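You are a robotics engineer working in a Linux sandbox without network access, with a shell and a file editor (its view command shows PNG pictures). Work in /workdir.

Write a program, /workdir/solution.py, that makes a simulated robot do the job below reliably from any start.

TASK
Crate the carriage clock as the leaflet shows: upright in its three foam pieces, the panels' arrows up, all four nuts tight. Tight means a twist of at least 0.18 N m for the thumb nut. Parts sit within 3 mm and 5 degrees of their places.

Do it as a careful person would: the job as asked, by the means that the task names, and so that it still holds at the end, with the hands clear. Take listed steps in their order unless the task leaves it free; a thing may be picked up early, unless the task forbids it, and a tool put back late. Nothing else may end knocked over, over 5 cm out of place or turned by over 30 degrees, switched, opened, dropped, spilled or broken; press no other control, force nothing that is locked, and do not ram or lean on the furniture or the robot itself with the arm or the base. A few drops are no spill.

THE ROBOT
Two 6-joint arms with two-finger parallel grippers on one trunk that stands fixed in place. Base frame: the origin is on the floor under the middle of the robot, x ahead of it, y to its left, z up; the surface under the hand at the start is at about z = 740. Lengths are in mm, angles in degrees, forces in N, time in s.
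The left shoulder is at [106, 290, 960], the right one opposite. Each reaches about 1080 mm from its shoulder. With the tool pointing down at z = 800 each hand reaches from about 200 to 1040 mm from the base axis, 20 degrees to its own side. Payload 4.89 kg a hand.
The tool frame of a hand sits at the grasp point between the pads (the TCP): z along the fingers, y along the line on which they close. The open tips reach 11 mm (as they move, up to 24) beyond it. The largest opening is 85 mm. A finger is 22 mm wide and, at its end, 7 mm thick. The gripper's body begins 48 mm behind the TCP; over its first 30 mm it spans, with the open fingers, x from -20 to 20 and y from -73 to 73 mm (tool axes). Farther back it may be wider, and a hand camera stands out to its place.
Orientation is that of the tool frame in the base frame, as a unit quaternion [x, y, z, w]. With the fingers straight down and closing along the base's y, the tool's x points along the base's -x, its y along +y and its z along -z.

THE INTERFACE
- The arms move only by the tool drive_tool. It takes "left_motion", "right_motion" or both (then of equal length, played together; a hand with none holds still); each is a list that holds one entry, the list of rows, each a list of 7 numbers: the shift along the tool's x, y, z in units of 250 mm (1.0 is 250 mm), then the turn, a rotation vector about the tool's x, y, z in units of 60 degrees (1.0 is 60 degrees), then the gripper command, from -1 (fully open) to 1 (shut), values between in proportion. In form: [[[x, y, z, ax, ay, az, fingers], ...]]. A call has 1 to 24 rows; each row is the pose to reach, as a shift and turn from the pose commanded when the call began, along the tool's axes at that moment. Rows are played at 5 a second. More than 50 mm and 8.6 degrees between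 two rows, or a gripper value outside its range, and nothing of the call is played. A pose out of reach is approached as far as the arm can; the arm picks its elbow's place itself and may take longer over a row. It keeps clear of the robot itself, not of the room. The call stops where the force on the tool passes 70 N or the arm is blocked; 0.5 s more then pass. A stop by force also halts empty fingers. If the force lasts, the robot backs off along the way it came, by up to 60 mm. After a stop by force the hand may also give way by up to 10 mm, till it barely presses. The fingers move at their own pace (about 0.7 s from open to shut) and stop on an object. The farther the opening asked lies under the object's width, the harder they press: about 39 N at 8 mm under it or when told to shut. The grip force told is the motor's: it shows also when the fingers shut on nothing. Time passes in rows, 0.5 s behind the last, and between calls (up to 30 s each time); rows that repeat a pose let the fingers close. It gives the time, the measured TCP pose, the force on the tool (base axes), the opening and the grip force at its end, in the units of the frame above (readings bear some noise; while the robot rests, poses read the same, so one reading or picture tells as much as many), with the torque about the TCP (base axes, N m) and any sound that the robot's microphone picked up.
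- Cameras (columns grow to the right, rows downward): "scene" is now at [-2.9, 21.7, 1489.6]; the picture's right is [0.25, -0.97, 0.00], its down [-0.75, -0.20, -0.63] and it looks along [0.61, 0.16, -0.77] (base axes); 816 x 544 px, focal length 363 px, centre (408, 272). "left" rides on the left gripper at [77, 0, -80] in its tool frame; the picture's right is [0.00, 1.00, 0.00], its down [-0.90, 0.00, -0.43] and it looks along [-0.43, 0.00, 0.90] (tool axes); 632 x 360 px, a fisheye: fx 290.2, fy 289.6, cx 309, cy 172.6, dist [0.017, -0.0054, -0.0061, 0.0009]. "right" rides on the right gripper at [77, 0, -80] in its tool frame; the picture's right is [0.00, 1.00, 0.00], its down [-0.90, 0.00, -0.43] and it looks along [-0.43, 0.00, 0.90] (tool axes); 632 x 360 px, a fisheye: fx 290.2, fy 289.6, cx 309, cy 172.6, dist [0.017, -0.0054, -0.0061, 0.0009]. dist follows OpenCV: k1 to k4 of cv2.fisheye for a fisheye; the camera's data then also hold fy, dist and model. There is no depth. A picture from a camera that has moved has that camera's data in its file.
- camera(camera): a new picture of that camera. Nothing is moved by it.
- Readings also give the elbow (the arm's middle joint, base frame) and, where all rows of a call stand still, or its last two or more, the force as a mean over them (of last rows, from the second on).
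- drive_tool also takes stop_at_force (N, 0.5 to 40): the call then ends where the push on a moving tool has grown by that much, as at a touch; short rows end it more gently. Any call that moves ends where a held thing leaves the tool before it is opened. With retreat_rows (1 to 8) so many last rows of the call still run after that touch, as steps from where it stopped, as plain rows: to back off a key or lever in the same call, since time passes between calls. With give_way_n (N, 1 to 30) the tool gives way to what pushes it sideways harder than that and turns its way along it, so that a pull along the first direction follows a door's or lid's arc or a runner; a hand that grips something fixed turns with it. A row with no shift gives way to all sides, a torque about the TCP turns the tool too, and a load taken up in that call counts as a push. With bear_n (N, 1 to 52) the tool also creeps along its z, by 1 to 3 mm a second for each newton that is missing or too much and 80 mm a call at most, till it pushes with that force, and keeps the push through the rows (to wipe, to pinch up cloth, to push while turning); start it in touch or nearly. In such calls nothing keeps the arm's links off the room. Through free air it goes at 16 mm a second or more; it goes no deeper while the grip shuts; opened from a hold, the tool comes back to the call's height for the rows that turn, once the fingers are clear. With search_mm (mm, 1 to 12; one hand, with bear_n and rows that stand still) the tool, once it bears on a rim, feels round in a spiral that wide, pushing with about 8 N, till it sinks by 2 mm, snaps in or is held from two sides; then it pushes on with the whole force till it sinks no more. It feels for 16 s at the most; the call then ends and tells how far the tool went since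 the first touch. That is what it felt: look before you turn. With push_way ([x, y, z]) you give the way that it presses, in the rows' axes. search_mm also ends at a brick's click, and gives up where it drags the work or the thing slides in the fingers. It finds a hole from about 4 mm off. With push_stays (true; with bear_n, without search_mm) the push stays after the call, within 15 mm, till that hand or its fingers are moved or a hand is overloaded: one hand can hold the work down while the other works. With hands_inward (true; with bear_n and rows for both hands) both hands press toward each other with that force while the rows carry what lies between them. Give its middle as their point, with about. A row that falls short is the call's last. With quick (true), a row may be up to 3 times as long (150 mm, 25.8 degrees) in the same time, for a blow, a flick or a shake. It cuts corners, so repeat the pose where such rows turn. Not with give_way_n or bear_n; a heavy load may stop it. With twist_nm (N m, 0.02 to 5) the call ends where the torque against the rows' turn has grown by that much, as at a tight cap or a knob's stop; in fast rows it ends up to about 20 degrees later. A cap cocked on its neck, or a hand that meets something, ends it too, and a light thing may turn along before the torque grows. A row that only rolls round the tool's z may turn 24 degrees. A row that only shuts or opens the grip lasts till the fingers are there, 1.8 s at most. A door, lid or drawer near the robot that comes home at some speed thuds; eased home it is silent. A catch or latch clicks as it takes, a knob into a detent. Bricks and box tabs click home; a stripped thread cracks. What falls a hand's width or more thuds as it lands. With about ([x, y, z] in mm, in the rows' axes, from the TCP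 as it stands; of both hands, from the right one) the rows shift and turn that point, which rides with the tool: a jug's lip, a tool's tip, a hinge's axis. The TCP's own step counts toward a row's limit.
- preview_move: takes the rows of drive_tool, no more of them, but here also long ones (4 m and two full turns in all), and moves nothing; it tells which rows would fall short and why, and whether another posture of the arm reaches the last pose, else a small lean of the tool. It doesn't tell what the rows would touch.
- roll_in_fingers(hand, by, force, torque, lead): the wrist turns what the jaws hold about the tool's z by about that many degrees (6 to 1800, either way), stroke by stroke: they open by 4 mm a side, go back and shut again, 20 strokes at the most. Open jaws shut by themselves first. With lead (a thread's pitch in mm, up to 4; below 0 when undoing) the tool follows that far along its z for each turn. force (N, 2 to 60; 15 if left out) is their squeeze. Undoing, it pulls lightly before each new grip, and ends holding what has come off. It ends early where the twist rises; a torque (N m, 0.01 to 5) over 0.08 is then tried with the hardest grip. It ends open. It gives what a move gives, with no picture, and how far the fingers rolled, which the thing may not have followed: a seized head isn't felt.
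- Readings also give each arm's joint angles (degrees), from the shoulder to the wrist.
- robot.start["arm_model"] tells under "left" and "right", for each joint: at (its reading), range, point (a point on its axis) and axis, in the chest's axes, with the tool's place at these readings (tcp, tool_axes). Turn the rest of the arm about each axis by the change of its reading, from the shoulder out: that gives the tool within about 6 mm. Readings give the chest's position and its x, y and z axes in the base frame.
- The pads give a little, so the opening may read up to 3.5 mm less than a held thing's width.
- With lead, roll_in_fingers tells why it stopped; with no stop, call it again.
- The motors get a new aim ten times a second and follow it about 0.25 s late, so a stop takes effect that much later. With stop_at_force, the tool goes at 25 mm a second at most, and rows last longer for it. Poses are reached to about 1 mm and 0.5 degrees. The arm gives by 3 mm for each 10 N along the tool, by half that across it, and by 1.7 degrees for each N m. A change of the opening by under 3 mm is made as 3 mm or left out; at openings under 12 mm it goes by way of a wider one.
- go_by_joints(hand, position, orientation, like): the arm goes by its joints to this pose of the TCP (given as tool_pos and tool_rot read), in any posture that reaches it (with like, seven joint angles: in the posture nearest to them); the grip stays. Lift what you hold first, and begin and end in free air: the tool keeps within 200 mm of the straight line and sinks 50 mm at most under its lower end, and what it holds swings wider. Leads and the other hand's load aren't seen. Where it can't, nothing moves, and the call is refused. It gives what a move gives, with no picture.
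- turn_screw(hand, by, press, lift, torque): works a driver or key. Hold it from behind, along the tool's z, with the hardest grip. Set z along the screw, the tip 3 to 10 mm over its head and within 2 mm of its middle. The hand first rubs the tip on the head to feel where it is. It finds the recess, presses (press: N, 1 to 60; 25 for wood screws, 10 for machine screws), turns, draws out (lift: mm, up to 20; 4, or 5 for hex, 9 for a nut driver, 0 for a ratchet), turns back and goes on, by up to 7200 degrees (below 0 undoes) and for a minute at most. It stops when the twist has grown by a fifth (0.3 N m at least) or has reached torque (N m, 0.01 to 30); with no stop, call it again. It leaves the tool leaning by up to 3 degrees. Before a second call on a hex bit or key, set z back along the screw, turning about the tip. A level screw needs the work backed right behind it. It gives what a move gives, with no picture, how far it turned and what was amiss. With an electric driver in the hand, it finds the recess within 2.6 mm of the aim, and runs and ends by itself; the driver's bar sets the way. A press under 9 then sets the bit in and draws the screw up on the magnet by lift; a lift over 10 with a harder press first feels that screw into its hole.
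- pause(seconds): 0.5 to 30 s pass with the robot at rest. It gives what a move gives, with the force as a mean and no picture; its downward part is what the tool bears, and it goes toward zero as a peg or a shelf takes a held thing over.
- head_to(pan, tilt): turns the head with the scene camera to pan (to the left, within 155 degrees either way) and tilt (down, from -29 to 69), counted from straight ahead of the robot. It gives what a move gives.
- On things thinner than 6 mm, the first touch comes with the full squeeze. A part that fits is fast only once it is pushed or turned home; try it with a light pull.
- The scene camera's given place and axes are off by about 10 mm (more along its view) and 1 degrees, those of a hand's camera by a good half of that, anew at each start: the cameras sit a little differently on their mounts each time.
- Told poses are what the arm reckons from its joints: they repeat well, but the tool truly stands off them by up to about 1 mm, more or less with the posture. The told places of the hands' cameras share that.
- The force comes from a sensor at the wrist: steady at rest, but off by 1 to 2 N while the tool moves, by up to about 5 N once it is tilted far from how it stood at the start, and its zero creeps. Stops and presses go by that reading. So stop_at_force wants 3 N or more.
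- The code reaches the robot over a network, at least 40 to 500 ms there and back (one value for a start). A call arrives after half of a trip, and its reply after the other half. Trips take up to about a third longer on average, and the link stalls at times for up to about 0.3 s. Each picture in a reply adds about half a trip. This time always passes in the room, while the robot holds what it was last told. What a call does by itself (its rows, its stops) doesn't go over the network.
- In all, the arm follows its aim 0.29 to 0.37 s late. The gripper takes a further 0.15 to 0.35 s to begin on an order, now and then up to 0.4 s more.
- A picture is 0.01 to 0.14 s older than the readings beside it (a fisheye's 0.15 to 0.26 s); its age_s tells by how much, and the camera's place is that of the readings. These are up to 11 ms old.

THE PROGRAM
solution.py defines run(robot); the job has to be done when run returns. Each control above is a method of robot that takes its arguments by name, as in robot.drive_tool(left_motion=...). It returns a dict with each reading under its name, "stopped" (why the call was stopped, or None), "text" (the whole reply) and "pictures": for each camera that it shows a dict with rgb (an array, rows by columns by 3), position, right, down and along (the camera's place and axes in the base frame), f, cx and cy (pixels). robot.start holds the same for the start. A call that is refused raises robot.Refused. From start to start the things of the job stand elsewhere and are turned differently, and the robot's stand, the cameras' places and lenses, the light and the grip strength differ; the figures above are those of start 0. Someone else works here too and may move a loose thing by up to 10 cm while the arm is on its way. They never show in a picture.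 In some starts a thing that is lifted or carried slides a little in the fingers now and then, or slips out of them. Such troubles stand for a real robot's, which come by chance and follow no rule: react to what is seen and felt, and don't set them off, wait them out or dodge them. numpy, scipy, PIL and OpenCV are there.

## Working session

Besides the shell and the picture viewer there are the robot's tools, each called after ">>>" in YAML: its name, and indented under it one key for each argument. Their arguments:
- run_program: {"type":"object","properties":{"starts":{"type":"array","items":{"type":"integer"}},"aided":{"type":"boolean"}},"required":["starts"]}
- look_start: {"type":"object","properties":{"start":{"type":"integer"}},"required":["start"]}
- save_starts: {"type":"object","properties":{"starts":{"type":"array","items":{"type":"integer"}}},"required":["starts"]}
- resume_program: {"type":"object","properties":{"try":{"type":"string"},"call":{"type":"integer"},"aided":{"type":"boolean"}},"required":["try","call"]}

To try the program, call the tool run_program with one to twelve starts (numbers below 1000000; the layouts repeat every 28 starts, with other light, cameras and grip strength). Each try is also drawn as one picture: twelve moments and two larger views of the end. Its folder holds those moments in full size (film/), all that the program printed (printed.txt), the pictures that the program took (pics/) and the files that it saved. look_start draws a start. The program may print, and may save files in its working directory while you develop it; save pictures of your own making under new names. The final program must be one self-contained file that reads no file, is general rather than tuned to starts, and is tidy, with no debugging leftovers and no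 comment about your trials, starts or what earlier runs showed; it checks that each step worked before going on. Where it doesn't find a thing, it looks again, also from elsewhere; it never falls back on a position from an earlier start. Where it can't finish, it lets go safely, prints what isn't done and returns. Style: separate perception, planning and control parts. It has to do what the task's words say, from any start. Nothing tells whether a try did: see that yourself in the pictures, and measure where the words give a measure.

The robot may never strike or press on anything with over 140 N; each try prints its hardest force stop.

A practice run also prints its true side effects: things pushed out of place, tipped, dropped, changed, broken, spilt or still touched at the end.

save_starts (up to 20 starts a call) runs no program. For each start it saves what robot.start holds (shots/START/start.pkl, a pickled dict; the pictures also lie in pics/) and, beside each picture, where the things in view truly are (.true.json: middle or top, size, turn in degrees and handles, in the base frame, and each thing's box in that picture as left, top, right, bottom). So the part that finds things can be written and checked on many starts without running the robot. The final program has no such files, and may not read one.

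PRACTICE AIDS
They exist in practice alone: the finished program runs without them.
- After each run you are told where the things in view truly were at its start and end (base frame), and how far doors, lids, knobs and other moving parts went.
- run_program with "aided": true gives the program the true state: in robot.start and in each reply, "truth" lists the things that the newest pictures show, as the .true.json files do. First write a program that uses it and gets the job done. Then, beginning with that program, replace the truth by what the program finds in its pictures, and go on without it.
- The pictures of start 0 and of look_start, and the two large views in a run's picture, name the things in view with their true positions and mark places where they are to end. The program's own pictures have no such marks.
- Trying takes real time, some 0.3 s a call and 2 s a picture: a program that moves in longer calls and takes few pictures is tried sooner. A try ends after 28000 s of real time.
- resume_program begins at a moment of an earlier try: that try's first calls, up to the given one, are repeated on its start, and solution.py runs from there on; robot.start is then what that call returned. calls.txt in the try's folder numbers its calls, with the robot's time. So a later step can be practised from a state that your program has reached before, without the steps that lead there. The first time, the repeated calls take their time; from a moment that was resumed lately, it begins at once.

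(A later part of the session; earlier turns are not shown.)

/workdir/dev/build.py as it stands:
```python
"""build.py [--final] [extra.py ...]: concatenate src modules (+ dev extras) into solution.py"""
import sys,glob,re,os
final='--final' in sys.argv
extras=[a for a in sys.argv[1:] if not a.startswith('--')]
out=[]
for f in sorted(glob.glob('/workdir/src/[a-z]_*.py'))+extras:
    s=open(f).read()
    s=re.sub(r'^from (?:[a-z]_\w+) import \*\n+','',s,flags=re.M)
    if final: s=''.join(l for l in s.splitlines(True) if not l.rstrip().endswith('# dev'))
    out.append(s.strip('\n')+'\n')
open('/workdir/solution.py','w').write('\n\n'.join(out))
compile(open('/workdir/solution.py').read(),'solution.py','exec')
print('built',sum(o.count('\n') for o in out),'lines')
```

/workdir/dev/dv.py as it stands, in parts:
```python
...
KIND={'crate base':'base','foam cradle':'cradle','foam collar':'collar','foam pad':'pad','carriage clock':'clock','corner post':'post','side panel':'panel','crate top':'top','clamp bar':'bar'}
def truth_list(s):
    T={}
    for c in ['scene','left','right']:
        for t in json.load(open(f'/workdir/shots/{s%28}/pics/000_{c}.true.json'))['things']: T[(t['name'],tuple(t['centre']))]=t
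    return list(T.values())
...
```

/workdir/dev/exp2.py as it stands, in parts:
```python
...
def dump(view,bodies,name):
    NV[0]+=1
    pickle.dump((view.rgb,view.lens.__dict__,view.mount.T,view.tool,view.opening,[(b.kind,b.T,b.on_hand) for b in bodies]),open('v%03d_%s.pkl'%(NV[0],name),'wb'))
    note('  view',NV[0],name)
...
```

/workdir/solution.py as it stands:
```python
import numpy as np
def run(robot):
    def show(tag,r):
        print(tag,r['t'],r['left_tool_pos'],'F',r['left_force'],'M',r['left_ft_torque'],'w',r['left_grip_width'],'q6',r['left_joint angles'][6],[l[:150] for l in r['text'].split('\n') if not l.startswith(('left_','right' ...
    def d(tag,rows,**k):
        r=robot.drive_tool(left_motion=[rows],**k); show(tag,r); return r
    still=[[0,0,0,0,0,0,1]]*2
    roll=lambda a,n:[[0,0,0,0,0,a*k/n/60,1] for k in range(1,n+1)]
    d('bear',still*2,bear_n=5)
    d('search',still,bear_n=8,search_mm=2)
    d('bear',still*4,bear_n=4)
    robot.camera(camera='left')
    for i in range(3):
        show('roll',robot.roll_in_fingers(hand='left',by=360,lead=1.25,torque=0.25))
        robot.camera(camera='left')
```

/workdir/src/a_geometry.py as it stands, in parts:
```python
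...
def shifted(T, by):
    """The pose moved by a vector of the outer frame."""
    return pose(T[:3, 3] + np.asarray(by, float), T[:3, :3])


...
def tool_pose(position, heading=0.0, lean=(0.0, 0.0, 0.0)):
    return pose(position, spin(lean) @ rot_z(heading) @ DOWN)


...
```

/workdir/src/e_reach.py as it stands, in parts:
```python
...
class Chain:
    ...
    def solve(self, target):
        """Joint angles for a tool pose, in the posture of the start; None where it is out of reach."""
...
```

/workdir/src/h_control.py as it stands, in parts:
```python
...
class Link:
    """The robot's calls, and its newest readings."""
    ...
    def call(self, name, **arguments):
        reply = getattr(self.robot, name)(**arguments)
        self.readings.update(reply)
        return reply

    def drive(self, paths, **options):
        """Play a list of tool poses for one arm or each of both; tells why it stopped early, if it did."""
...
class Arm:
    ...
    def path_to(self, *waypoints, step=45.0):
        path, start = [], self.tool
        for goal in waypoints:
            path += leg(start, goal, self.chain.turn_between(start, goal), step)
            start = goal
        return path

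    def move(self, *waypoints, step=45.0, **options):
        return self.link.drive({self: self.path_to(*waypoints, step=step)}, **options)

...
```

View /tmp/a.png

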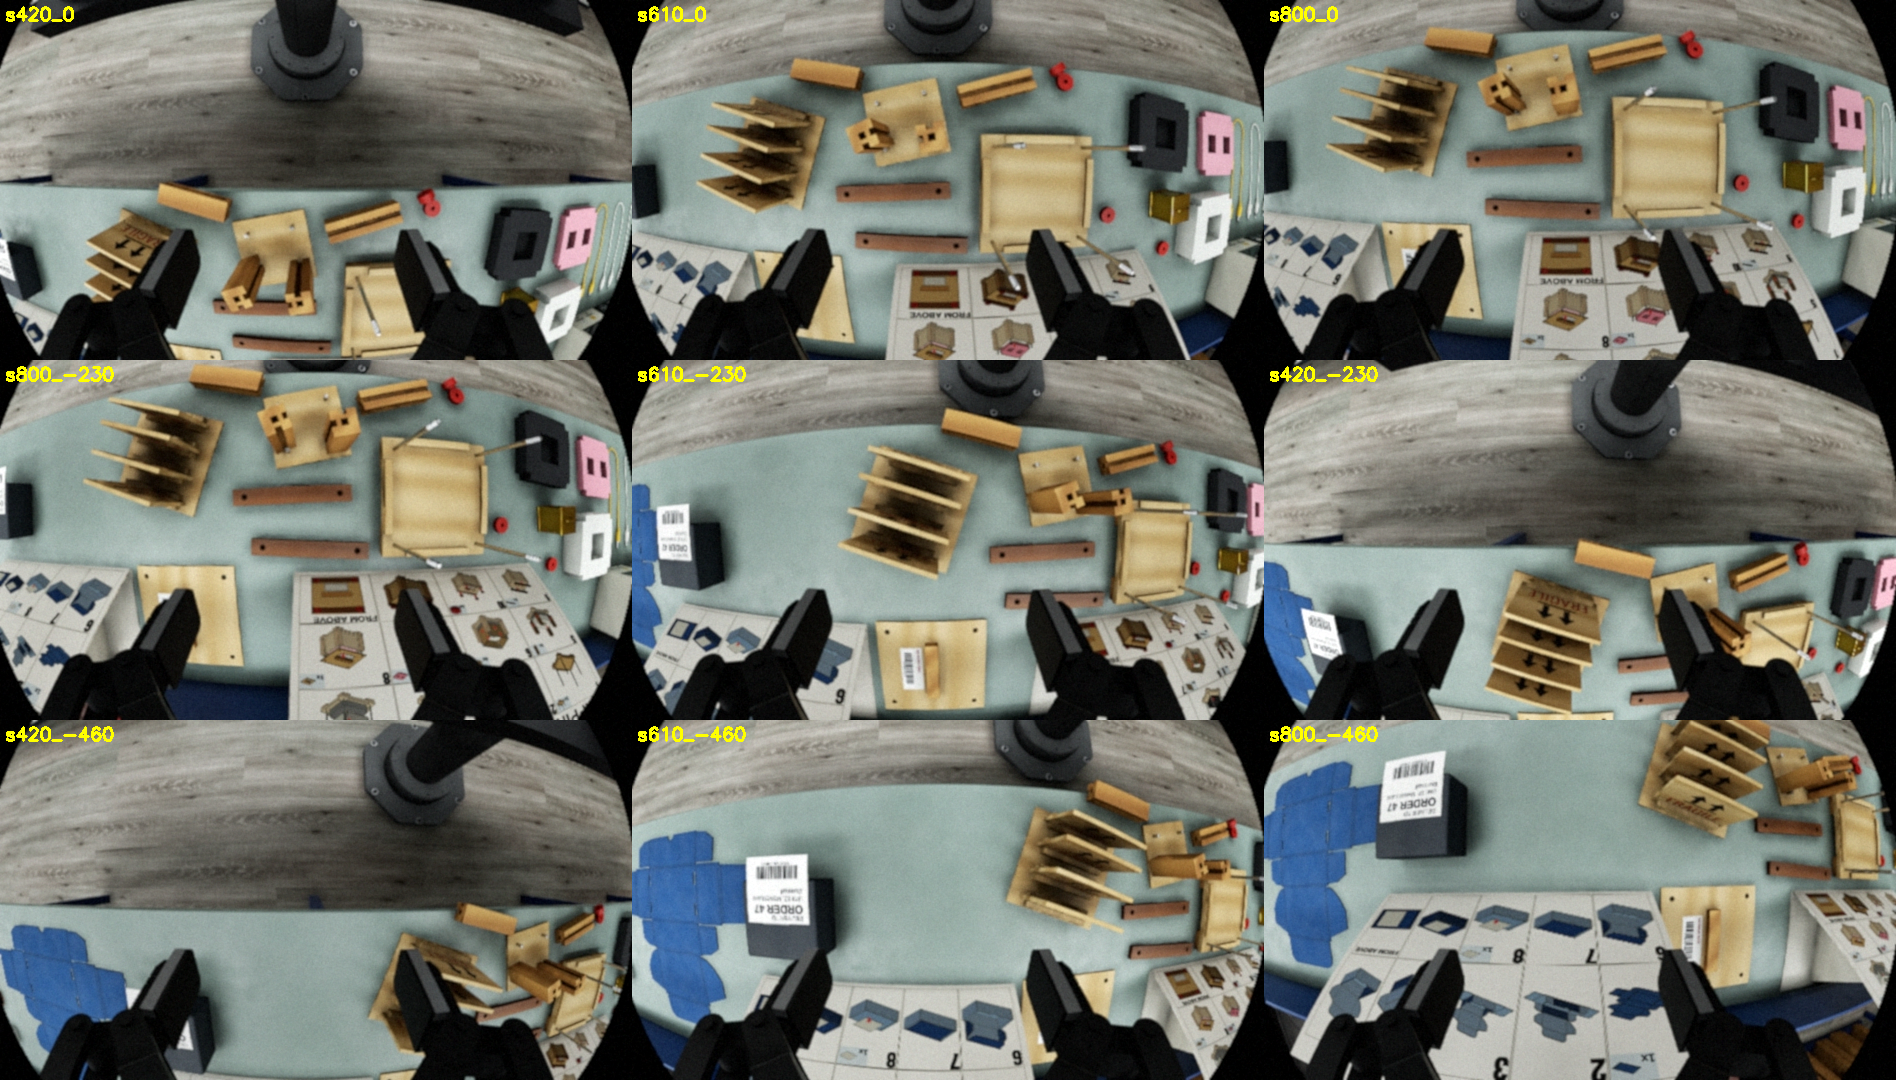

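View /tmp/b.png

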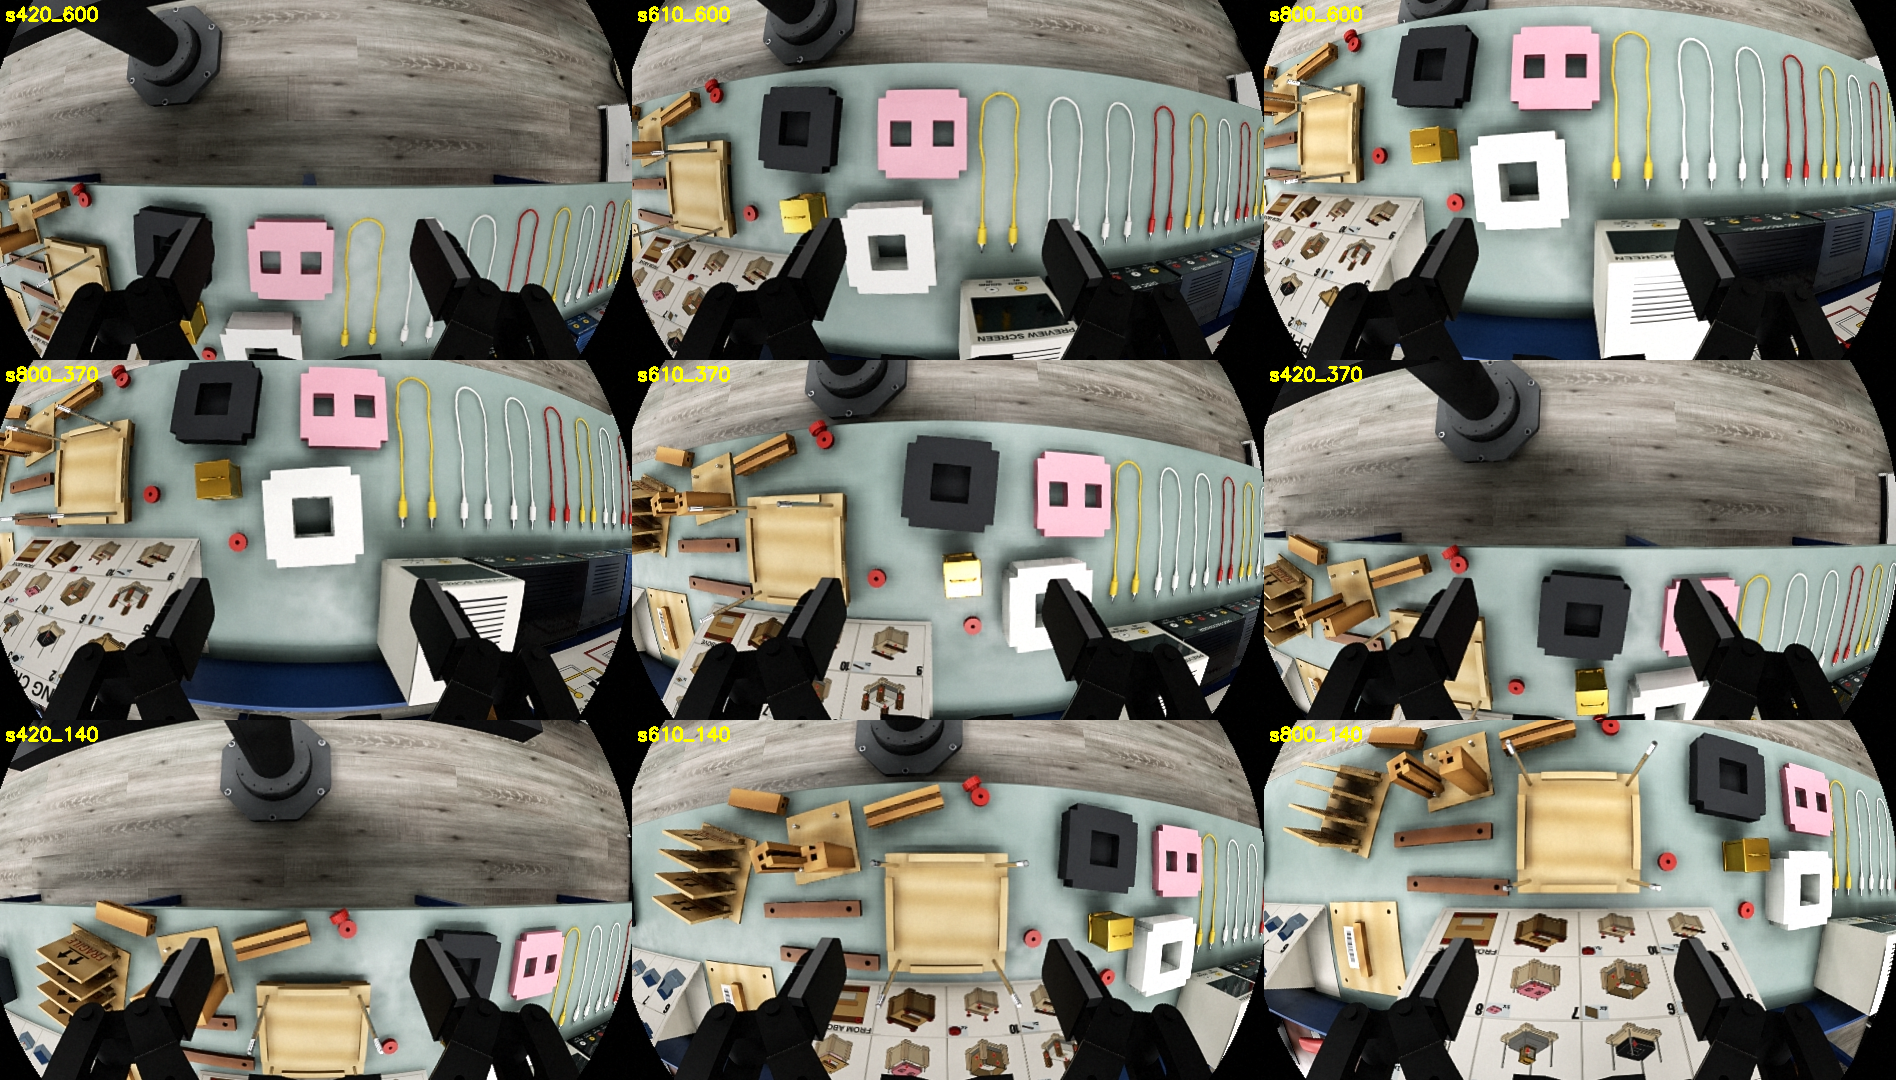

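```bash
cd /workdir && cat > /tmp/s2.py <<'E'
from dv import *
for s in range(28):
    tl=truth_list(s)
    b=[t for t in tl if t['name']=='crate base']
    o=' '.join('(%d,%d,%d y%d t%d)'%(*t['centre'],t['yaw'],t['tilt']) for t in tl if t['name']=='corner post' and t['tilt'])
    x=' '.join('%s t%d'%(t['name'],t['tilt']) for t in tl if t['name']!='corner post' and t['tilt'])
    print(s,len(tl),[int(c) for c in b[0]['centre'][:2]] if b else None,b[0]['yaw'] if b else None,o,x)
A=np.array([t['centre'] for s in range(28) for t in truth_list(s)]); N=[t['name'] for s in range(28) for t in truth_list(s)]
for k in KIND:
    a=A[[n==k for n in N]]; print(k,a.min(0),a.max(0))
E
dev/py /tmp/s2.py
```

```text
0 16 [577, 220] -92.0 (495,-124,769 y8 t75) side panel t5
1 16 [575, 95] -90.0 (510,-30,776 y1 t72) 
2 16 [575, 45] -90.0 (602,-194,767 y-89 t90) 
3 16 [675, 145] -90.0 (523,84,755 y-167 t90) (494,-165,755 y166 t90) side panel t5
4 16 [572, 204] -89.0 (398,-162,755 y-7 t90) (536,-138,788 y159 t56) side panel t5
5 16 [575, 195] -90.0  
6 16 [725, 45] -90.0 (692,-69,777 y-90 t67) 
7 16 [678, 4] -92.0 (539,-80,755 y150 t90) 
8 16 [567, 6] -87.0 (619,-142,764 y112 t99) (586,-324,755 y46 t90) 
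9 16 [575, 95] -90.0  
10 16 [525, 146] -90.0 (388,57,755 y146 t90) (437,22,770 y-174 t74) 
11 16 [625, 45] -90.0 (599,-69,777 y-90 t65) 
12 16 [625, 45] -90.0  
13 16 [675, 145] -90.0  
14 16 [725, 95] -90.0 (667,-226,769 y82 t75) (610,18,763 y-12 t87) side panel t4
15 16 [625, 45] -90.0 (507,-278,797 y84 t20) side panel t2
16 16 [625, -5] -90.0 (512,-307,795 y-141 t33) side panel t5
17 16 [673, 65] -95.0  
18 16 [625, 95] -90.0  
19 16 [675, 145] -90.0 (634,-6,755 y-8 t90) 
20 16 [625, 95] -90.0  
21 16 [575, 46] -90.0 (512,-77,785 y-83 t52) 
22 16 [529, 60] -92.0  
23 16 [525, 145] -90.0 (394,78,755 y177 t90) (542,-151,760 y88 t90) side panel t5
24 16 [577, 0] -87.0  
25 16 [569, 173] -95.0 (561,38,777 y166 t71) 
26 16 [575, 145] -90.0 (591,6,767 y-17 t90) 
27 16 [525, 195] -90.0  
crate base [525.  -5. 826.] [725. 220. 826.]
foam cradle [444. 184. 757.] [722. 394. 757.]
foam collar [612. 319. 767.] [913. 567. 767.]
foam pad [417. 382. 750.] [631. 600. 750.]
carriage clock [576. 187. 778.] [913. 479. 778.]
corner post [ 350. -324.  755.] [831. 127. 803.]
side panel [ 364. -425.  800.] [ 718. -194.  801.]
crate top [ 638. -381.  750.] [ 915. -120.  750.]
clamp bar [ 530. -283.  746.] [788.  15. 746.]
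```

```bash
cd /workdir && df -h /workdir /tmp | cat; du -sh runs; ls runs/005_start3 runs/005_start3/pics | head -30
cat > dev/collect.py <<'E'
import pickle
def run(robot):
    link=Link(robot); L,R=Arm(link,'left'),Arm(link,'right'); log=[]
    def shot(a,name):
        r=link.call('camera',camera=a.side)
        log.append(dict(name=name,hand=a.side,pic=r['pictures'][a.side],T=a.tool,w=a.opening,truth=r.get('truth')))
    def near(a,x,y,lean,z=1050):
        while True:
            T=tool_pose((x,y,z),0,(0,lean,0))
            if a.chain.solve(T) is not None: return T
            x-=15
    rows=[(470,12),(620,8),(780,0)]
    for i,y in enumerate((600,390,180)):
        for x,lean in rows[::1 if i%2==0 else -1]:
            link.drive({L:L.path_to(near(L,x,y,lean)),R:R.path_to(near(R,x,y-560,lean))})
            shot(L,'s%d_%d'%(x,y)); shot(R,'s%d_%d'%(x,y-560))
    truth={(t['name'],tuple(t['centre'])):t for l in log for t in l['truth']}
    link.drive({L:L.path_to(tool_pose((400,650,1080))),R:R.path_to(tool_pose((520,-200,1050)))})
    for t in truth.values():
        if t['name']=='corner post' and t['tilt']:
            for h in (-60,0,60):
                T=tool_pose((t['centre'][0],t['centre'][1],935),h)
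                if R.chain.solve(T) is None: continue
                R.move(shifted(T,UP*30),T); shot(R,'c%d'%h)
            R.move(shifted(R.tool,UP*70))
    pickle.dump(log,open('log.pkl','wb'))
    pickle.dump({k:v for k,v in robot.start.items() if k!='pictures'},open('start.pkl','wb'))
E
dev/py dev/build.py dev/collect.py
```

```text
Filesystem      Size  Used Avail Use% Mounted on
/dev/vda        252G  2.4G   79G   3% /
/dev/vda        252G  2.4G   79G   3% /
717M	runs
runs/005_start3:
calls.txt
film
film.png
log.pkl
pics
printed.txt
solution.py

runs/005_start3/pics:
000_left.json
000_left.png
000_right.json
000_right.png
000_scene.json
000_scene.png
002_left.json
002_left.png
003_right.json
003_right.png
006_left.json
006_left.png
007_right.json
007_right.png
009_left.json
009_left.png
010_right.json
010_right.png
013_left.json
013_left.png
built 855 lines
```

>>> run_program:
  starts: [12,13,14,15,16,17,18,19,20,21,22,23]
  aided: true

```text
start 12: the program ran to its end; ended at 32 s after 28 calls; force stops 0; side effects: none; picture: runs/010_start12/film.png
truly, at the start (base frame, mm): crate base middle [625.0, 45.0, 826.0], turned -90.0 degrees; foam cradle middle [550.0, 251.0, 757.0], turned -93.0 degrees; foam collar middle [775.0, 464.0, 767.0], turned -5.0 degrees; foam pad middle [552.0, 413.0, 750.0], turned -98.0 degrees; carriage clock middle [668.0, 267.0, 778.0], turned 160.0 degrees; corner post middle [471.0, -136.0, 803.0], turned -86.0 degrees; side panel middle [496.0, -352.0, 800.0], turned -88.0 degrees; corner post middle [476.0, -203.0, 803.0], turned 4.0 degrees; side panel middle [536.0, -350.0, 800.0], turned -88.0 degrees; corner post middle [544.0, -199.0, 803.0], turned 94.0 degrees; side panel middle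 [576.0, -349.0, 800.0], turned -88.0 degrees; corner post middle [535.0, -75.0, 795.0], turned -72.0 degrees; side panel middle [616.0, -348.0, 800.0], turned -88.0 degrees; crate top middle [743.0, -315.0, 750.0], turned -90.0 degrees; clamp bar middle [612.0, -151.0, 746.0], turned -90.0 degrees; clamp bar middle [688.0, -140.0, 746.0], turned -90.0 degrees
truly, at the end (base frame, mm): crate base middle [625.0, 45.0, 826.0], turned -90.0 degrees; foam cradle middle [550.0, 251.0, 757.0], turned -93.0 degrees; foam collar middle [775.0, 464.0, 767.0], turned -5.0 degrees; foam pad middle [552.0, 413.0, 750.0], turned -98.0 degrees; carriage clock middle [668.0, 267.0, 778.0], turned 160.0 degrees; corner post middle [471.0, -136.0, 803.0], turned -86.0 degrees; side panel middle [496.0, -352.0, 800.0], turned -88.0 degrees; corner post middle [476.0, -203.0, 803.0], turned 4.0 degrees; side panel middle [536.0, -350.0, 800.0], turned -88.0 degrees; corner post middle [544.0, -199.0, 803.0], turned 94.0 degrees; side panel middle [576.0, -349.0, 800.0], turned -88.0 degrees; corner post middle [535.0, -75.0, 795.0], turned -72.0 degrees; side panel middle [616.0, -348.0, 800.0], turned -88.0 degrees; crate top middle [743.0, -315.0, 750.0], turned -90.0 degrees; clamp bar middle [612.0, -151.0, 746.0], turned -90.0 degrees; clamp bar middle [688.0, -140.0, 746.0], turned -90.0 degrees

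start 13: the program ran to its end; ended at 33 s after 28 calls; force stops 0; side effects: none; picture: runs/010_start13/film.png
truly, at the start (base frame, mm): crate base middle [675.0, 145.0, 826.0], turned -90.0 degrees; foam cradle middle [568.0, 329.0, 757.0], turned 112.0 degrees; foam collar middle [863.0, 481.0, 767.0], turned 162.0 degrees; foam pad middle [594.0, 527.0, 750.0], turned -6.0 degrees; carriage clock middle [713.0, 336.0, 778.0], turned 122.0 degrees; corner post middle [557.0, -33.0, 803.0], turned -90.0 degrees; side panel middle [547.0, -226.0, 800.0], turned -93.0 degrees; corner post middle [720.0, -180.0, 795.0], turned -103.0 degrees; side panel middle [587.0, -228.0, 800.0], turned -93.0 degrees; corner post middle [625.0, -102.0, 803.0], turned 90.0 degrees; side panel middle [627.0, -230.0, 800.0], turned -93.0 degrees; corner post middle [625.0, -34.0, 803.0], turned 180.0 degrees; side panel middle [667.0, -231.0, 800.0], turned -93.0 degrees; crate top middle [870.0, -200.0, 750.0], turned -165.0 degrees; clamp bar middle [692.0, -49.0, 746.0], turned -86.0 degrees; clamp bar middle [738.0, -40.0, 746.0], turned -90.0 degrees
truly, at the end (base frame, mm): crate base middle [675.0, 145.0, 826.0], turned -90.0 degrees; foam cradle middle [568.0, 329.0, 757.0], turned 112.0 degrees; foam collar middle [863.0, 481.0, 767.0], turned 162.0 degrees; foam pad middle [594.0, 527.0, 750.0], turned -6.0 degrees; carriage clock middle [713.0, 336.0, 778.0], turned 122.0 degrees; corner post middle [557.0, -33.0, 803.0], turned -90.0 degrees; side panel middle [547.0, -226.0, 800.0], turned -93.0 degrees; corner post middle [720.0, -180.0, 795.0], turned -103.0 degrees; side panel middle [587.0, -228.0, 800.0], turned -93.0 degrees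; corner post middle [625.0, -102.0, 803.0], turned 90.0 degrees; side panel middle [627.0, -230.0, 800.0], turned -93.0 degrees; corner post middle [625.0, -34.0, 803.0], turned 180.0 degrees; side panel middle [667.0, -231.0, 800.0], turned -93.0 degrees; crate top middle [870.0, -200.0, 750.0], turned -165.0 degrees; clamp bar middle [692.0, -49.0, 746.0], turned -86.0 degrees; clamp bar middle [738.0, -40.0, 746.0], turned -90.0 degrees

start 14: the program ran to its end; ended at 76 s after 43 calls; force stops 0; side effects: none; picture: runs/010_start14/film.png
truly, at the start (base frame, mm): crate base middle [725.0, 95.0, 826.0], turned -90.0 degrees; foam cradle middle [640.0, 300.0, 757.0], turned -90.0 degrees; foam collar middle [792.0, 466.0, 767.0], turned -6.0 degrees; foam pad middle [630.0, 481.0, 750.0], turned -85.0 degrees; carriage clock middle [913.0, 432.0, 778.0], turned -1.0 degrees; corner post middle [555.0, -59.0, 795.0], turned -176.0 degrees; side panel middle [592.0, -311.0, 800.0], turned -98.0 degrees; corner post middle [785.0, -284.0, 795.0], turned -86.0 degrees; side panel middle [628.0, -322.0, 800.0], turned -98.0 degrees; corner post middle [667.0, -226.0, 769.0], turned 82.0 degrees; side panel middle [671.0, -323.0, 800.0], turned -98.0 degrees; corner post middle [610.0, 18.0, 763.0], turned -12.0 degrees; side panel middle [711.0, -327.0, 800.0], turned -98.0 degrees; crate top middle [915.0, -239.0, 750.0], turned -172.0 degrees; clamp bar middle [733.0, -95.0, 746.0], turned -85.0 degrees; clamp bar middle [788.0, -90.0, 746.0], turned -90.0 degrees
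truly, at the end (base frame, mm): crate base middle [725.0, 95.0, 826.0], turned -90.0 degrees; foam cradle middle [640.0, 300.0, 757.0], turned -90.0 degrees; foam collar middle [792.0, 466.0, 767.0], turned -6.0 degrees; foam pad middle [630.0, 481.0, 750.0], turned -85.0 degrees; carriage clock middle [913.0, 432.0, 778.0], turned -1.0 degrees; corner post middle [555.0, -59.0, 795.0], turned -176.0 degrees; side panel middle [592.0, -311.0, 800.0], turned -98.0 degrees; corner post middle [785.0, -284.0, 795.0], turned -86.0 degrees; side panel middle [628.0, -322.0, 800.0], turned -98.0 degrees; corner post middle [667.0, -226.0, 769.0], turned 82.0 degrees; side panel middle [671.0, -323.0, 800.0], turned -98.0 degrees; corner post middle [610.0, 18.0, 763.0], turned -12.0 degrees; side panel middle [711.0, -327.0, 800.0], turned -98.0 degrees; crate top middle [915.0, -239.0, 750.0], turned -172.0 degrees; clamp bar middle [733.0, -95.0, 746.0], turned -85.0 degrees; clamp bar middle [788.0, -90.0, 746.0], turned -90.0 degrees

start 15: the program ran to its end; ended at 48 s after 35 calls; force stops 0; side effects: none; picture: runs/010_start15/film.png
truly, at the start (base frame, mm): crate base middle [625.0, 45.0, 826.0], turned -90.0 degrees; foam cradle middle [533.0, 266.0, 757.0], turned -87.0 degrees; foam collar middle [762.0, 384.0, 767.0], turned 13.0 degrees; foam pad middle [552.0, 454.0, 750.0], turned -163.0 degrees; carriage clock middle [659.0, 209.0, 778.0], turned -162.0 degrees; corner post middle [462.0, -63.0, 795.0], turned 161.0 degrees; side panel middle [468.0, -364.0, 800.0], turned -91.0 degrees; corner post middle [507.0, -278.0, 797.0], turned 84.0 degrees; side panel middle [507.0, -369.0, 801.0], turned -91.0 degrees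; corner post middle [564.0, -230.0, 803.0], turned 86.0 degrees; side panel middle [548.0, -366.0, 800.0], turned -91.0 degrees; corner post middle [569.0, -162.0, 803.0], turned 176.0 degrees; side panel middle [588.0, -366.0, 800.0], turned -91.0 degrees; crate top middle [750.0, -331.0, 750.0], turned -93.0 degrees; clamp bar middle [624.0, -169.0, 746.0], turned -93.0 degrees; clamp bar middle [699.0, -142.0, 746.0], turned -90.0 degrees
truly, at the end (base frame, mm): crate base middle [625.0, 45.0, 826.0], turned -90.0 degrees; foam cradle middle [533.0, 266.0, 757.0], turned -87.0 degrees; foam collar middle [762.0, 384.0, 767.0], turned 13.0 degrees; foam pad middle [552.0, 454.0, 750.0], turned -163.0 degrees; carriage clock middle [659.0, 209.0, 778.0], turned -162.0 degrees; corner post middle [462.0, -63.0, 795.0], turned 161.0 degrees; side panel middle [468.0, -364.0, 800.0], turned -91.0 degrees; corner post middle [507.0, -278.0, 797.0], turned 84.0 degrees; side panel middle [507.0, -369.0, 801.0], turned -91.0 degrees; corner post middle [564.0, -230.0, 803.0], turned 86.0 degrees; side panel middle [548.0, -366.0, 800.0], turned -91.0 degrees; corner post middle [569.0, -162.0, 803.0], turned 176.0 degrees; side panel middle [588.0, -366.0, 800.0], turned -91.0 degrees; crate top middle [750.0, -331.0, 750.0], turned -93.0 degrees; clamp bar middle [624.0, -169.0, 746.0], turned -93.0 degrees; clamp bar middle [699.0, -142.0, 746.0], turned -90.0 degrees

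start 16: the program ran to its end; ended at 52 s after 35 calls; force stops 0; side effects: none; picture: runs/010_start16/film.png
truly, at the start (base frame, mm): crate base middle [625.0, -5.0, 826.0], turned -90.0 degrees; foam cradle middle [551.0, 200.0, 757.0], turned -102.0 degrees; foam collar middle [747.0, 370.0, 767.0], turned -41.0 degrees; foam pad middle [569.0, 410.0, 750.0], turned -89.0 degrees; carriage clock middle [679.0, 212.0, 778.0], turned 83.0 degrees; corner post middle [491.0, -43.0, 795.0], turned 124.0 degrees; side panel middle [489.0, -395.0, 800.0], turned -91.0 degrees; corner post middle [512.0, -307.0, 795.0], turned -141.0 degrees; side panel middle [533.0, -396.0, 800.0], turned -91.0 degrees; corner post middle [559.0, -269.0, 803.0], turned 81.0 degrees; side panel middle [569.0, -397.0, 800.0], turned -91.0 degrees; corner post middle [557.0, -123.0, 795.0], turned 99.0 degrees; side panel middle [609.0, -398.0, 800.0], turned -91.0 degrees; crate top middle [815.0, -359.0, 750.0], turned -88.0 degrees; clamp bar middle [622.0, -206.0, 746.0], turned -92.0 degrees; clamp bar middle [675.0, -208.0, 746.0], turned -95.0 degrees
truly, at the end (base frame, mm): crate base middle [625.0, -5.0, 826.0], turned -90.0 degrees; foam cradle middle [551.0, 200.0, 757.0], turned -102.0 degrees; foam collar middle [747.0, 370.0, 767.0], turned -41.0 degrees; foam pad middle [569.0, 410.0, 750.0], turned -89.0 degrees; carriage clock middle [679.0, 212.0, 778.0], turned 83.0 degrees; corner post middle [491.0, -43.0, 795.0], turned 124.0 degrees; side panel middle [489.0, -395.0, 800.0], turned -91.0 degrees; corner post middle [512.0, -307.0, 795.0], turned -141.0 degrees; side panel middle [533.0, -396.0, 800.0], turned -91.0 degrees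; corner post middle [559.0, -269.0, 803.0], turned 81.0 degrees; side panel middle [569.0, -397.0, 800.0], turned -91.0 degrees; corner post middle [557.0, -123.0, 795.0], turned 99.0 degrees; side panel middle [609.0, -398.0, 800.0], turned -91.0 degrees; crate top middle [815.0, -359.0, 750.0], turned -88.0 degrees; clamp bar middle [622.0, -206.0, 746.0], turned -92.0 degrees; clamp bar middle [675.0, -208.0, 746.0], turned -95.0 degrees

start 17: the program ran to its end; ended at 28 s after 28 calls; force stops 0; side effects: none; picture: runs/010_start17/film.png
truly, at the start (base frame, mm): crate base middle [673.0, 65.0, 826.0], turned -95.0 degrees; foam cradle middle [588.0, 260.0, 757.0], turned -101.0 degrees; foam collar middle [798.0, 464.0, 767.0], turned -177.0 degrees; foam pad middle [607.0, 417.0, 750.0], turned -86.0 degrees; carriage clock middle [712.0, 242.0, 778.0], turned 89.0 degrees; corner post middle [613.0, -74.0, 795.0], turned 12.0 degrees; side panel middle [527.0, -345.0, 800.0], turned -96.0 degrees; corner post middle [555.0, -191.0, 803.0], turned 150.0 degrees; side panel middle [567.0, -349.0, 800.0], turned -96.0 degrees; corner post middle [718.0, -301.0, 795.0], turned 3.0 degrees; side panel middle [607.0, -353.0, 800.0], turned -96.0 degrees; corner post middle [626.0, -171.0, 803.0], turned 15.0 degrees; side panel middle [647.0, -357.0, 800.0], turned -96.0 degrees; crate top middle [864.0, -318.0, 750.0], turned 96.0 degrees; clamp bar middle [688.0, -152.0, 746.0], turned -88.0 degrees; clamp bar middle [737.0, -138.0, 746.0], turned -91.0 degrees
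truly, at the end (base frame, mm): crate base middle [673.0, 65.0, 826.0], turned -95.0 degrees; foam cradle middle [588.0, 260.0, 757.0], turned -101.0 degrees; foam collar middle [798.0, 464.0, 767.0], turned -177.0 degrees; foam pad middle [607.0, 417.0, 750.0], turned -86.0 degrees; carriage clock middle [712.0, 242.0, 778.0], turned 89.0 degrees; corner post middle [613.0, -74.0, 795.0], turned 12.0 degrees; side panel middle [527.0, -345.0, 800.0], turned -96.0 degrees; corner post middle [555.0, -191.0, 803.0], turned 150.0 degrees; side panel middle [567.0, -349.0, 800.0], turned -96.0 degrees; corner post middle [718.0, -301.0, 795.0], turned 3.0 degrees; side panel middle [607.0, -353.0, 800.0], turned -96.0 degrees; corner post middle [626.0, -171.0, 803.0], turned 15.0 degrees; side panel middle [647.0, -357.0, 800.0], turned -96.0 degrees; crate top middle [864.0, -318.0, 750.0], turned 96.0 degrees; clamp bar middle [688.0, -152.0, 746.0], turned -88.0 degrees; clamp bar middle [737.0, -138.0, 746.0], turned -91.0 degrees

start 18: the program ran to its end; ended at 29 s after 28 calls; force stops 0; side effects: none; picture: runs/010_start18/film.png
truly, at the start (base frame, mm): crate base middle [625.0, 95.0, 826.0], turned -90.0 degrees; foam cradle middle [559.0, 306.0, 757.0], turned -89.0 degrees; foam collar middle [723.0, 390.0, 767.0], turned 5.0 degrees; foam pad middle [558.0, 516.0, 750.0], turned 170.0 degrees; carriage clock middle [679.0, 235.0, 778.0], turned 114.0 degrees; corner post middle [504.0, -87.0, 803.0], turned 19.0 degrees; side panel middle [478.0, -318.0, 800.0], turned -91.0 degrees; corner post middle [831.0, -145.0, 795.0], turned -1.0 degrees; side panel middle [518.0, -319.0, 800.0], turned -91.0 degrees;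 corner post middle [563.0, -101.0, 803.0], turned 155.0 degrees; side panel middle [558.0, -319.0, 800.0], turned -91.0 degrees; corner post middle [577.0, -39.0, 795.0], turned 97.0 degrees; side panel middle [598.0, -320.0, 800.0], turned -91.0 degrees; crate top middle [764.0, -270.0, 750.0], turned -89.0 degrees; clamp bar middle [641.0, -95.0, 746.0], turned -85.0 degrees; clamp bar middle [688.0, -90.0, 746.0], turned -90.0 degrees
truly, at the end (base frame, mm): crate base middle [625.0, 95.0, 826.0], turned -90.0 degrees; foam cradle middle [559.0, 306.0, 757.0], turned -89.0 degrees; foam collar middle [723.0, 390.0, 767.0], turned 5.0 degrees; foam pad middle [558.0, 516.0, 750.0], turned 170.0 degrees; carriage clock middle [679.0, 235.0, 778.0], turned 114.0 degrees; corner post middle [504.0, -87.0, 803.0], turned 19.0 degrees; side panel middle [478.0, -318.0, 800.0], turned -91.0 degrees; corner post middle [831.0, -145.0, 795.0], turned -1.0 degrees; side panel middle [518.0, -319.0, 800.0], turned -91.0 degrees; corner post middle [563.0, -101.0, 803.0], turned 155.0 degrees; side panel middle [558.0, -319.0, 800.0], turned -91.0 degrees; corner post middle [577.0, -39.0, 795.0], turned 97.0 degrees; side panel middle [598.0, -320.0, 800.0], turned -91.0 degrees; crate top middle [764.0, -270.0, 750.0], turned -89.0 degrees; clamp bar middle [641.0, -95.0, 746.0], turned -85.0 degrees; clamp bar middle [688.0, -90.0, 746.0], turned -90.0 degrees

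start 19: the program ran to its end; ended at 46 s after 35 calls; force stops 0; side effects: none; picture: runs/010_start19/film.png
truly, at the start (base frame, mm): crate base middle [675.0, 145.0, 826.0], turned -90.0 degrees; foam cradle middle [591.0, 367.0, 757.0], turned -90.0 degrees; foam collar middle [836.0, 509.0, 767.0], turned 97.0 degrees; foam pad middle [607.0, 543.0, 750.0], turned -69.0 degrees; carriage clock middle [714.0, 394.0, 778.0], turned -25.0 degrees; corner post middle [551.0, -73.0, 803.0], turned -97.0 degrees; side panel middle [599.0, -294.0, 800.0], turned -83.0 degrees; corner post middle [531.0, -149.0, 803.0], turned 35.0 degrees; side panel middle [639.0, -289.0, 800.0], turned -83.0 degrees; corner post middle [584.0, -160.0, 803.0], turned 18.0 degrees; side panel middle [679.0, -284.0, 800.0], turned -83.0 degrees; corner post middle [634.0, -6.0, 755.0], turned -8.0 degrees; side panel middle [718.0, -279.0, 800.0], turned -83.0 degrees; crate top middle [883.0, -196.0, 750.0], turned -168.0 degrees; clamp bar middle [696.0, -86.0, 746.0], turned -90.0 degrees; clamp bar middle [738.0, -40.0, 746.0], turned -90.0 degrees
truly, at the end (base frame, mm): crate base middle [675.0, 145.0, 826.0], turned -90.0 degrees; foam cradle middle [591.0, 367.0, 757.0], turned -90.0 degrees; foam collar middle [836.0, 509.0, 767.0], turned 97.0 degrees; foam pad middle [607.0, 543.0, 750.0], turned -69.0 degrees; carriage clock middle [714.0, 394.0, 778.0], turned -25.0 degrees; corner post middle [551.0, -73.0, 803.0], turned -97.0 degrees; side panel middle [599.0, -294.0, 800.0], turned -83.0 degrees; corner post middle [531.0, -149.0, 803.0], turned 35.0 degrees; side panel middle [639.0, -289.0, 800.0], turned -83.0 degrees;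 corner post middle [584.0, -160.0, 803.0], turned 18.0 degrees; side panel middle [679.0, -284.0, 800.0], turned -83.0 degrees; corner post middle [634.0, -6.0, 755.0], turned -8.0 degrees; side panel middle [718.0, -279.0, 800.0], turned -83.0 degrees; crate top middle [883.0, -196.0, 750.0], turned -168.0 degrees; clamp bar middle [696.0, -86.0, 746.0], turned -90.0 degrees; clamp bar middle [738.0, -40.0, 746.0], turned -90.0 degrees

start 20: the program ran to its end; ended at 31 s after 28 calls; force stops 0; side effects: none; picture: runs/010_start20/film.png
truly, at the start (base frame, mm): crate base middle [625.0, 95.0, 826.0], turned -90.0 degrees; foam cradle middle [550.0, 320.0, 757.0], turned 3.0 degrees; foam collar middle [670.0, 507.0, 767.0], turned 14.0 degrees; foam pad middle [506.0, 473.0, 750.0], turned -94.0 degrees; carriage clock middle [668.0, 350.0, 778.0], turned 55.0 degrees; corner post middle [484.0, -18.0, 795.0], turned 66.0 degrees; side panel middle [489.0, -301.0, 800.0], turned -96.0 degrees; corner post middle [500.0, -170.0, 803.0], turned 19.0 degrees; side panel middle [529.0, -305.0, 800.0], turned -96.0 degrees; corner post middle [483.0, -125.0, 803.0], turned -148.0 degrees; side panel middle [569.0, -310.0, 800.0], turned -96.0 degrees; corner post middle [566.0, -126.0, 803.0], turned 144.0 degrees; side panel middle [609.0, -314.0, 800.0], turned -96.0 degrees; crate top middle [739.0, -286.0, 750.0], turned -89.0 degrees; clamp bar middle [625.0, -96.0, 746.0], turned -94.0 degrees; clamp bar middle [688.0, -90.0, 746.0], turned -90.0 degrees
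truly, at the end (base frame, mm): crate base middle [625.0, 95.0, 826.0], turned -90.0 degrees; foam cradle middle [550.0, 320.0, 757.0], turned 3.0 degrees; foam collar middle [670.0, 507.0, 767.0], turned 14.0 degrees; foam pad middle [506.0, 473.0, 750.0], turned -94.0 degrees; carriage clock middle [668.0, 350.0, 778.0], turned 55.0 degrees; corner post middle [484.0, -18.0, 795.0], turned 66.0 degrees; side panel middle [489.0, -301.0, 800.0], turned -96.0 degrees; corner post middle [500.0, -170.0, 803.0], turned 19.0 degrees; side panel middle [529.0, -305.0, 800.0], turned -96.0 degrees; corner post middle [483.0, -125.0, 803.0], turned -148.0 degrees; side panel middle [569.0, -310.0, 800.0], turned -96.0 degrees; corner post middle [566.0, -126.0, 803.0], turned 144.0 degrees; side panel middle [609.0, -314.0, 800.0], turned -96.0 degrees; crate top middle [739.0, -286.0, 750.0], turned -89.0 degrees; clamp bar middle [625.0, -96.0, 746.0], turned -94.0 degrees; clamp bar middle [688.0, -90.0, 746.0], turned -90.0 degrees

start 21: the program ran to its end; ended at 42 s after 35 calls; force stops 0; side effects: none; picture: runs/010_start21/film.png
truly, at the start (base frame, mm): crate base middle [575.0, 46.0, 826.0], turned -90.0 degrees; foam cradle middle [490.0, 250.0, 757.0], turned -90.0 degrees; foam collar middle [738.0, 416.0, 767.0], turned 45.0 degrees; foam pad middle [505.0, 437.0, 750.0], turned -24.0 degrees; carriage clock middle [599.0, 222.0, 778.0], turned 164.0 degrees; corner post middle [408.0, -141.0, 795.0], turned -7.0 degrees; side panel middle [438.0, -332.0, 800.0], turned -100.0 degrees; corner post middle [512.0, -77.0, 785.0], turned -83.0 degrees; side panel middle [477.0, -339.0, 800.0], turned -100.0 degrees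; corner post middle [495.0, -219.0, 803.0], turned -138.0 degrees; side panel middle [517.0, -346.0, 800.0], turned -100.0 degrees; corner post middle [427.0, -88.0, 795.0], turned 122.0 degrees; side panel middle [556.0, -353.0, 800.0], turned -100.0 degrees; crate top middle [765.0, -323.0, 750.0], turned 96.0 degrees; clamp bar middle [580.0, -140.0, 746.0], turned -90.0 degrees; clamp bar middle [632.0, -283.0, 746.0], turned 85.0 degrees
truly, at the end (base frame, mm): crate base middle [575.0, 46.0, 826.0], turned -90.0 degrees; foam cradle middle [490.0, 250.0, 757.0], turned -90.0 degrees; foam collar middle [738.0, 416.0, 767.0], turned 45.0 degrees; foam pad middle [505.0, 437.0, 750.0], turned -24.0 degrees; carriage clock middle [599.0, 222.0, 778.0], turned 164.0 degrees; corner post middle [408.0, -141.0, 795.0], turned -7.0 degrees; side panel middle [438.0, -332.0, 800.0], turned -100.0 degrees; corner post middle [512.0, -77.0, 785.0], turned -83.0 degrees; side panel middle [477.0, -339.0, 800.0], turned -100.0 degrees; corner post middle [495.0, -219.0, 803.0], turned -138.0 degrees; side panel middle [517.0, -346.0, 800.0], turned -100.0 degrees; corner post middle [427.0, -88.0, 795.0], turned 122.0 degrees; side panel middle [556.0, -353.0, 800.0], turned -100.0 degrees; crate top middle [765.0, -323.0, 750.0], turned 96.0 degrees; clamp bar middle [580.0, -140.0, 746.0], turned -90.0 degrees; clamp bar middle [632.0, -283.0, 746.0], turned 85.0 degrees

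start 22: the program ran to its end; ended at 32 s after 28 calls; force stops 0; side effects: none; picture: runs/010_start22/film.png
truly, at the start (base frame, mm): crate base middle [529.0, 60.0, 826.0], turned -92.0 degrees; foam cradle middle [445.0, 267.0, 757.0], turned -106.0 degrees; foam collar middle [612.0, 465.0, 767.0], turned 87.0 degrees; foam pad middle [440.0, 458.0, 750.0], turned -37.0 degrees; carriage clock middle [643.0, 309.0, 778.0], turned -134.0 degrees; corner post middle [389.0, -108.0, 803.0], turned -85.0 degrees; side panel middle [364.0, -360.0, 800.0], turned -92.0 degrees; corner post middle [363.0, -41.0, 795.0], turned -175.0 degrees; side panel middle [404.0, -361.0, 800.0], turned -92.0 degrees; corner post middle [451.0, -235.0, 795.0], turned -48.0 degrees; side panel middle [444.0, -362.0, 800.0], turned -92.0 degrees; corner post middle [649.0, -204.0, 795.0], turned 103.0 degrees; side panel middle [484.0, -363.0, 800.0], turned -92.0 degrees; crate top middle [638.0, -335.0, 750.0], turned -86.0 degrees; clamp bar middle [530.0, -140.0, 746.0], turned -90.0 degrees; clamp bar middle [575.0, -139.0, 746.0], turned -88.0 degrees
truly, at the end (base frame, mm): crate base middle [529.0, 60.0, 826.0], turned -92.0 degrees; foam cradle middle [445.0, 267.0, 757.0], turned -106.0 degrees; foam collar middle [612.0, 465.0, 767.0], turned 87.0 degrees; foam pad middle [440.0, 458.0, 750.0], turned -37.0 degrees; carriage clock middle [643.0, 309.0, 778.0], turned -134.0 degrees; corner post middle [389.0, -108.0, 803.0], turned -85.0 degrees; side panel middle [364.0, -360.0, 800.0], turned -92.0 degrees; corner post middle [363.0, -41.0, 795.0], turned -175.0 degrees; side panel middle [404.0, -361.0, 800.0], turned -92.0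 degrees; corner post middle [451.0, -235.0, 795.0], turned -48.0 degrees; side panel middle [444.0, -362.0, 800.0], turned -92.0 degrees; corner post middle [649.0, -204.0, 795.0], turned 103.0 degrees; side panel middle [484.0, -363.0, 800.0], turned -92.0 degrees; crate top middle [638.0, -335.0, 750.0], turned -86.0 degrees; clamp bar middle [530.0, -140.0, 746.0], turned -90.0 degrees; clamp bar middle [575.0, -139.0, 746.0], turned -88.0 degrees

start 23: the program ran to its end; ended at 68 s after 43 calls; force stops 0; side effects: none; picture: runs/010_start23/film.png
truly, at the start (base frame, mm): crate base middle [525.0, 145.0, 826.0], turned -90.0 degrees; foam cradle middle [495.0, 341.0, 757.0], turned -83.0 degrees; foam collar middle [654.0, 543.0, 767.0], turned -29.0 degrees; foam pad middle [436.0, 497.0, 750.0], turned -173.0 degrees; carriage clock middle [650.0, 406.0, 778.0], turned 98.0 degrees; corner post middle [394.0, 78.0, 755.0], turned 177.0 degrees; side panel middle [435.0, -258.0, 800.0], turned -92.0 degrees; corner post middle [363.0, -154.0, 795.0], turned 176.0 degrees; side panel middle [475.0, -260.0, 800.0], turned -92.0 degrees; corner post middle [542.0, -151.0, 760.0], turned 88.0 degrees; side panel middle [515.0, -261.0, 800.0], turned -92.0 degrees; corner post middle [442.0, -43.0, 803.0], turned -8.0 degrees; side panel middle [559.0, -267.0, 800.0], turned -92.0 degrees; crate top middle [713.0, -201.0, 750.0], turned 83.0 degrees; clamp bar middle [537.0, -49.0, 746.0], turned -89.0 degrees; clamp bar middle [588.0, -40.0, 746.0], turned -90.0 degrees
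truly, at the end (base frame, mm): crate base middle [525.0, 145.0, 826.0], turned -90.0 degrees; foam cradle middle [495.0, 341.0, 757.0], turned -83.0 degrees; foam collar middle [654.0, 543.0, 767.0], turned -29.0 degrees; foam pad middle [436.0, 497.0, 750.0], turned -173.0 degrees; carriage clock middle [650.0, 406.0, 778.0], turned 98.0 degrees; corner post middle [394.0, 78.0, 755.0], turned 177.0 degrees; side panel middle [435.0, -258.0, 800.0], turned -92.0 degrees; corner post middle [363.0, -154.0, 795.0], turned 176.0 degrees; side panel middle [475.0, -260.0, 800.0], turned -92.0 degrees; corner post middle [542.0, -151.0, 760.0], turned 88.0 degrees; side panel middle [515.0, -261.0, 800.0], turned -92.0 degrees; corner post middle [442.0, -43.0, 803.0], turned -8.0 degrees; side panel middle [559.0, -267.0, 800.0], turned -92.0 degrees; crate top middle [713.0, -201.0, 750.0], turned 83.0 degrees; clamp bar middle [537.0, -49.0, 746.0], turned -89.0 degrees; clamp bar middle [588.0, -40.0, 746.0], turned -90.0 degrees
```

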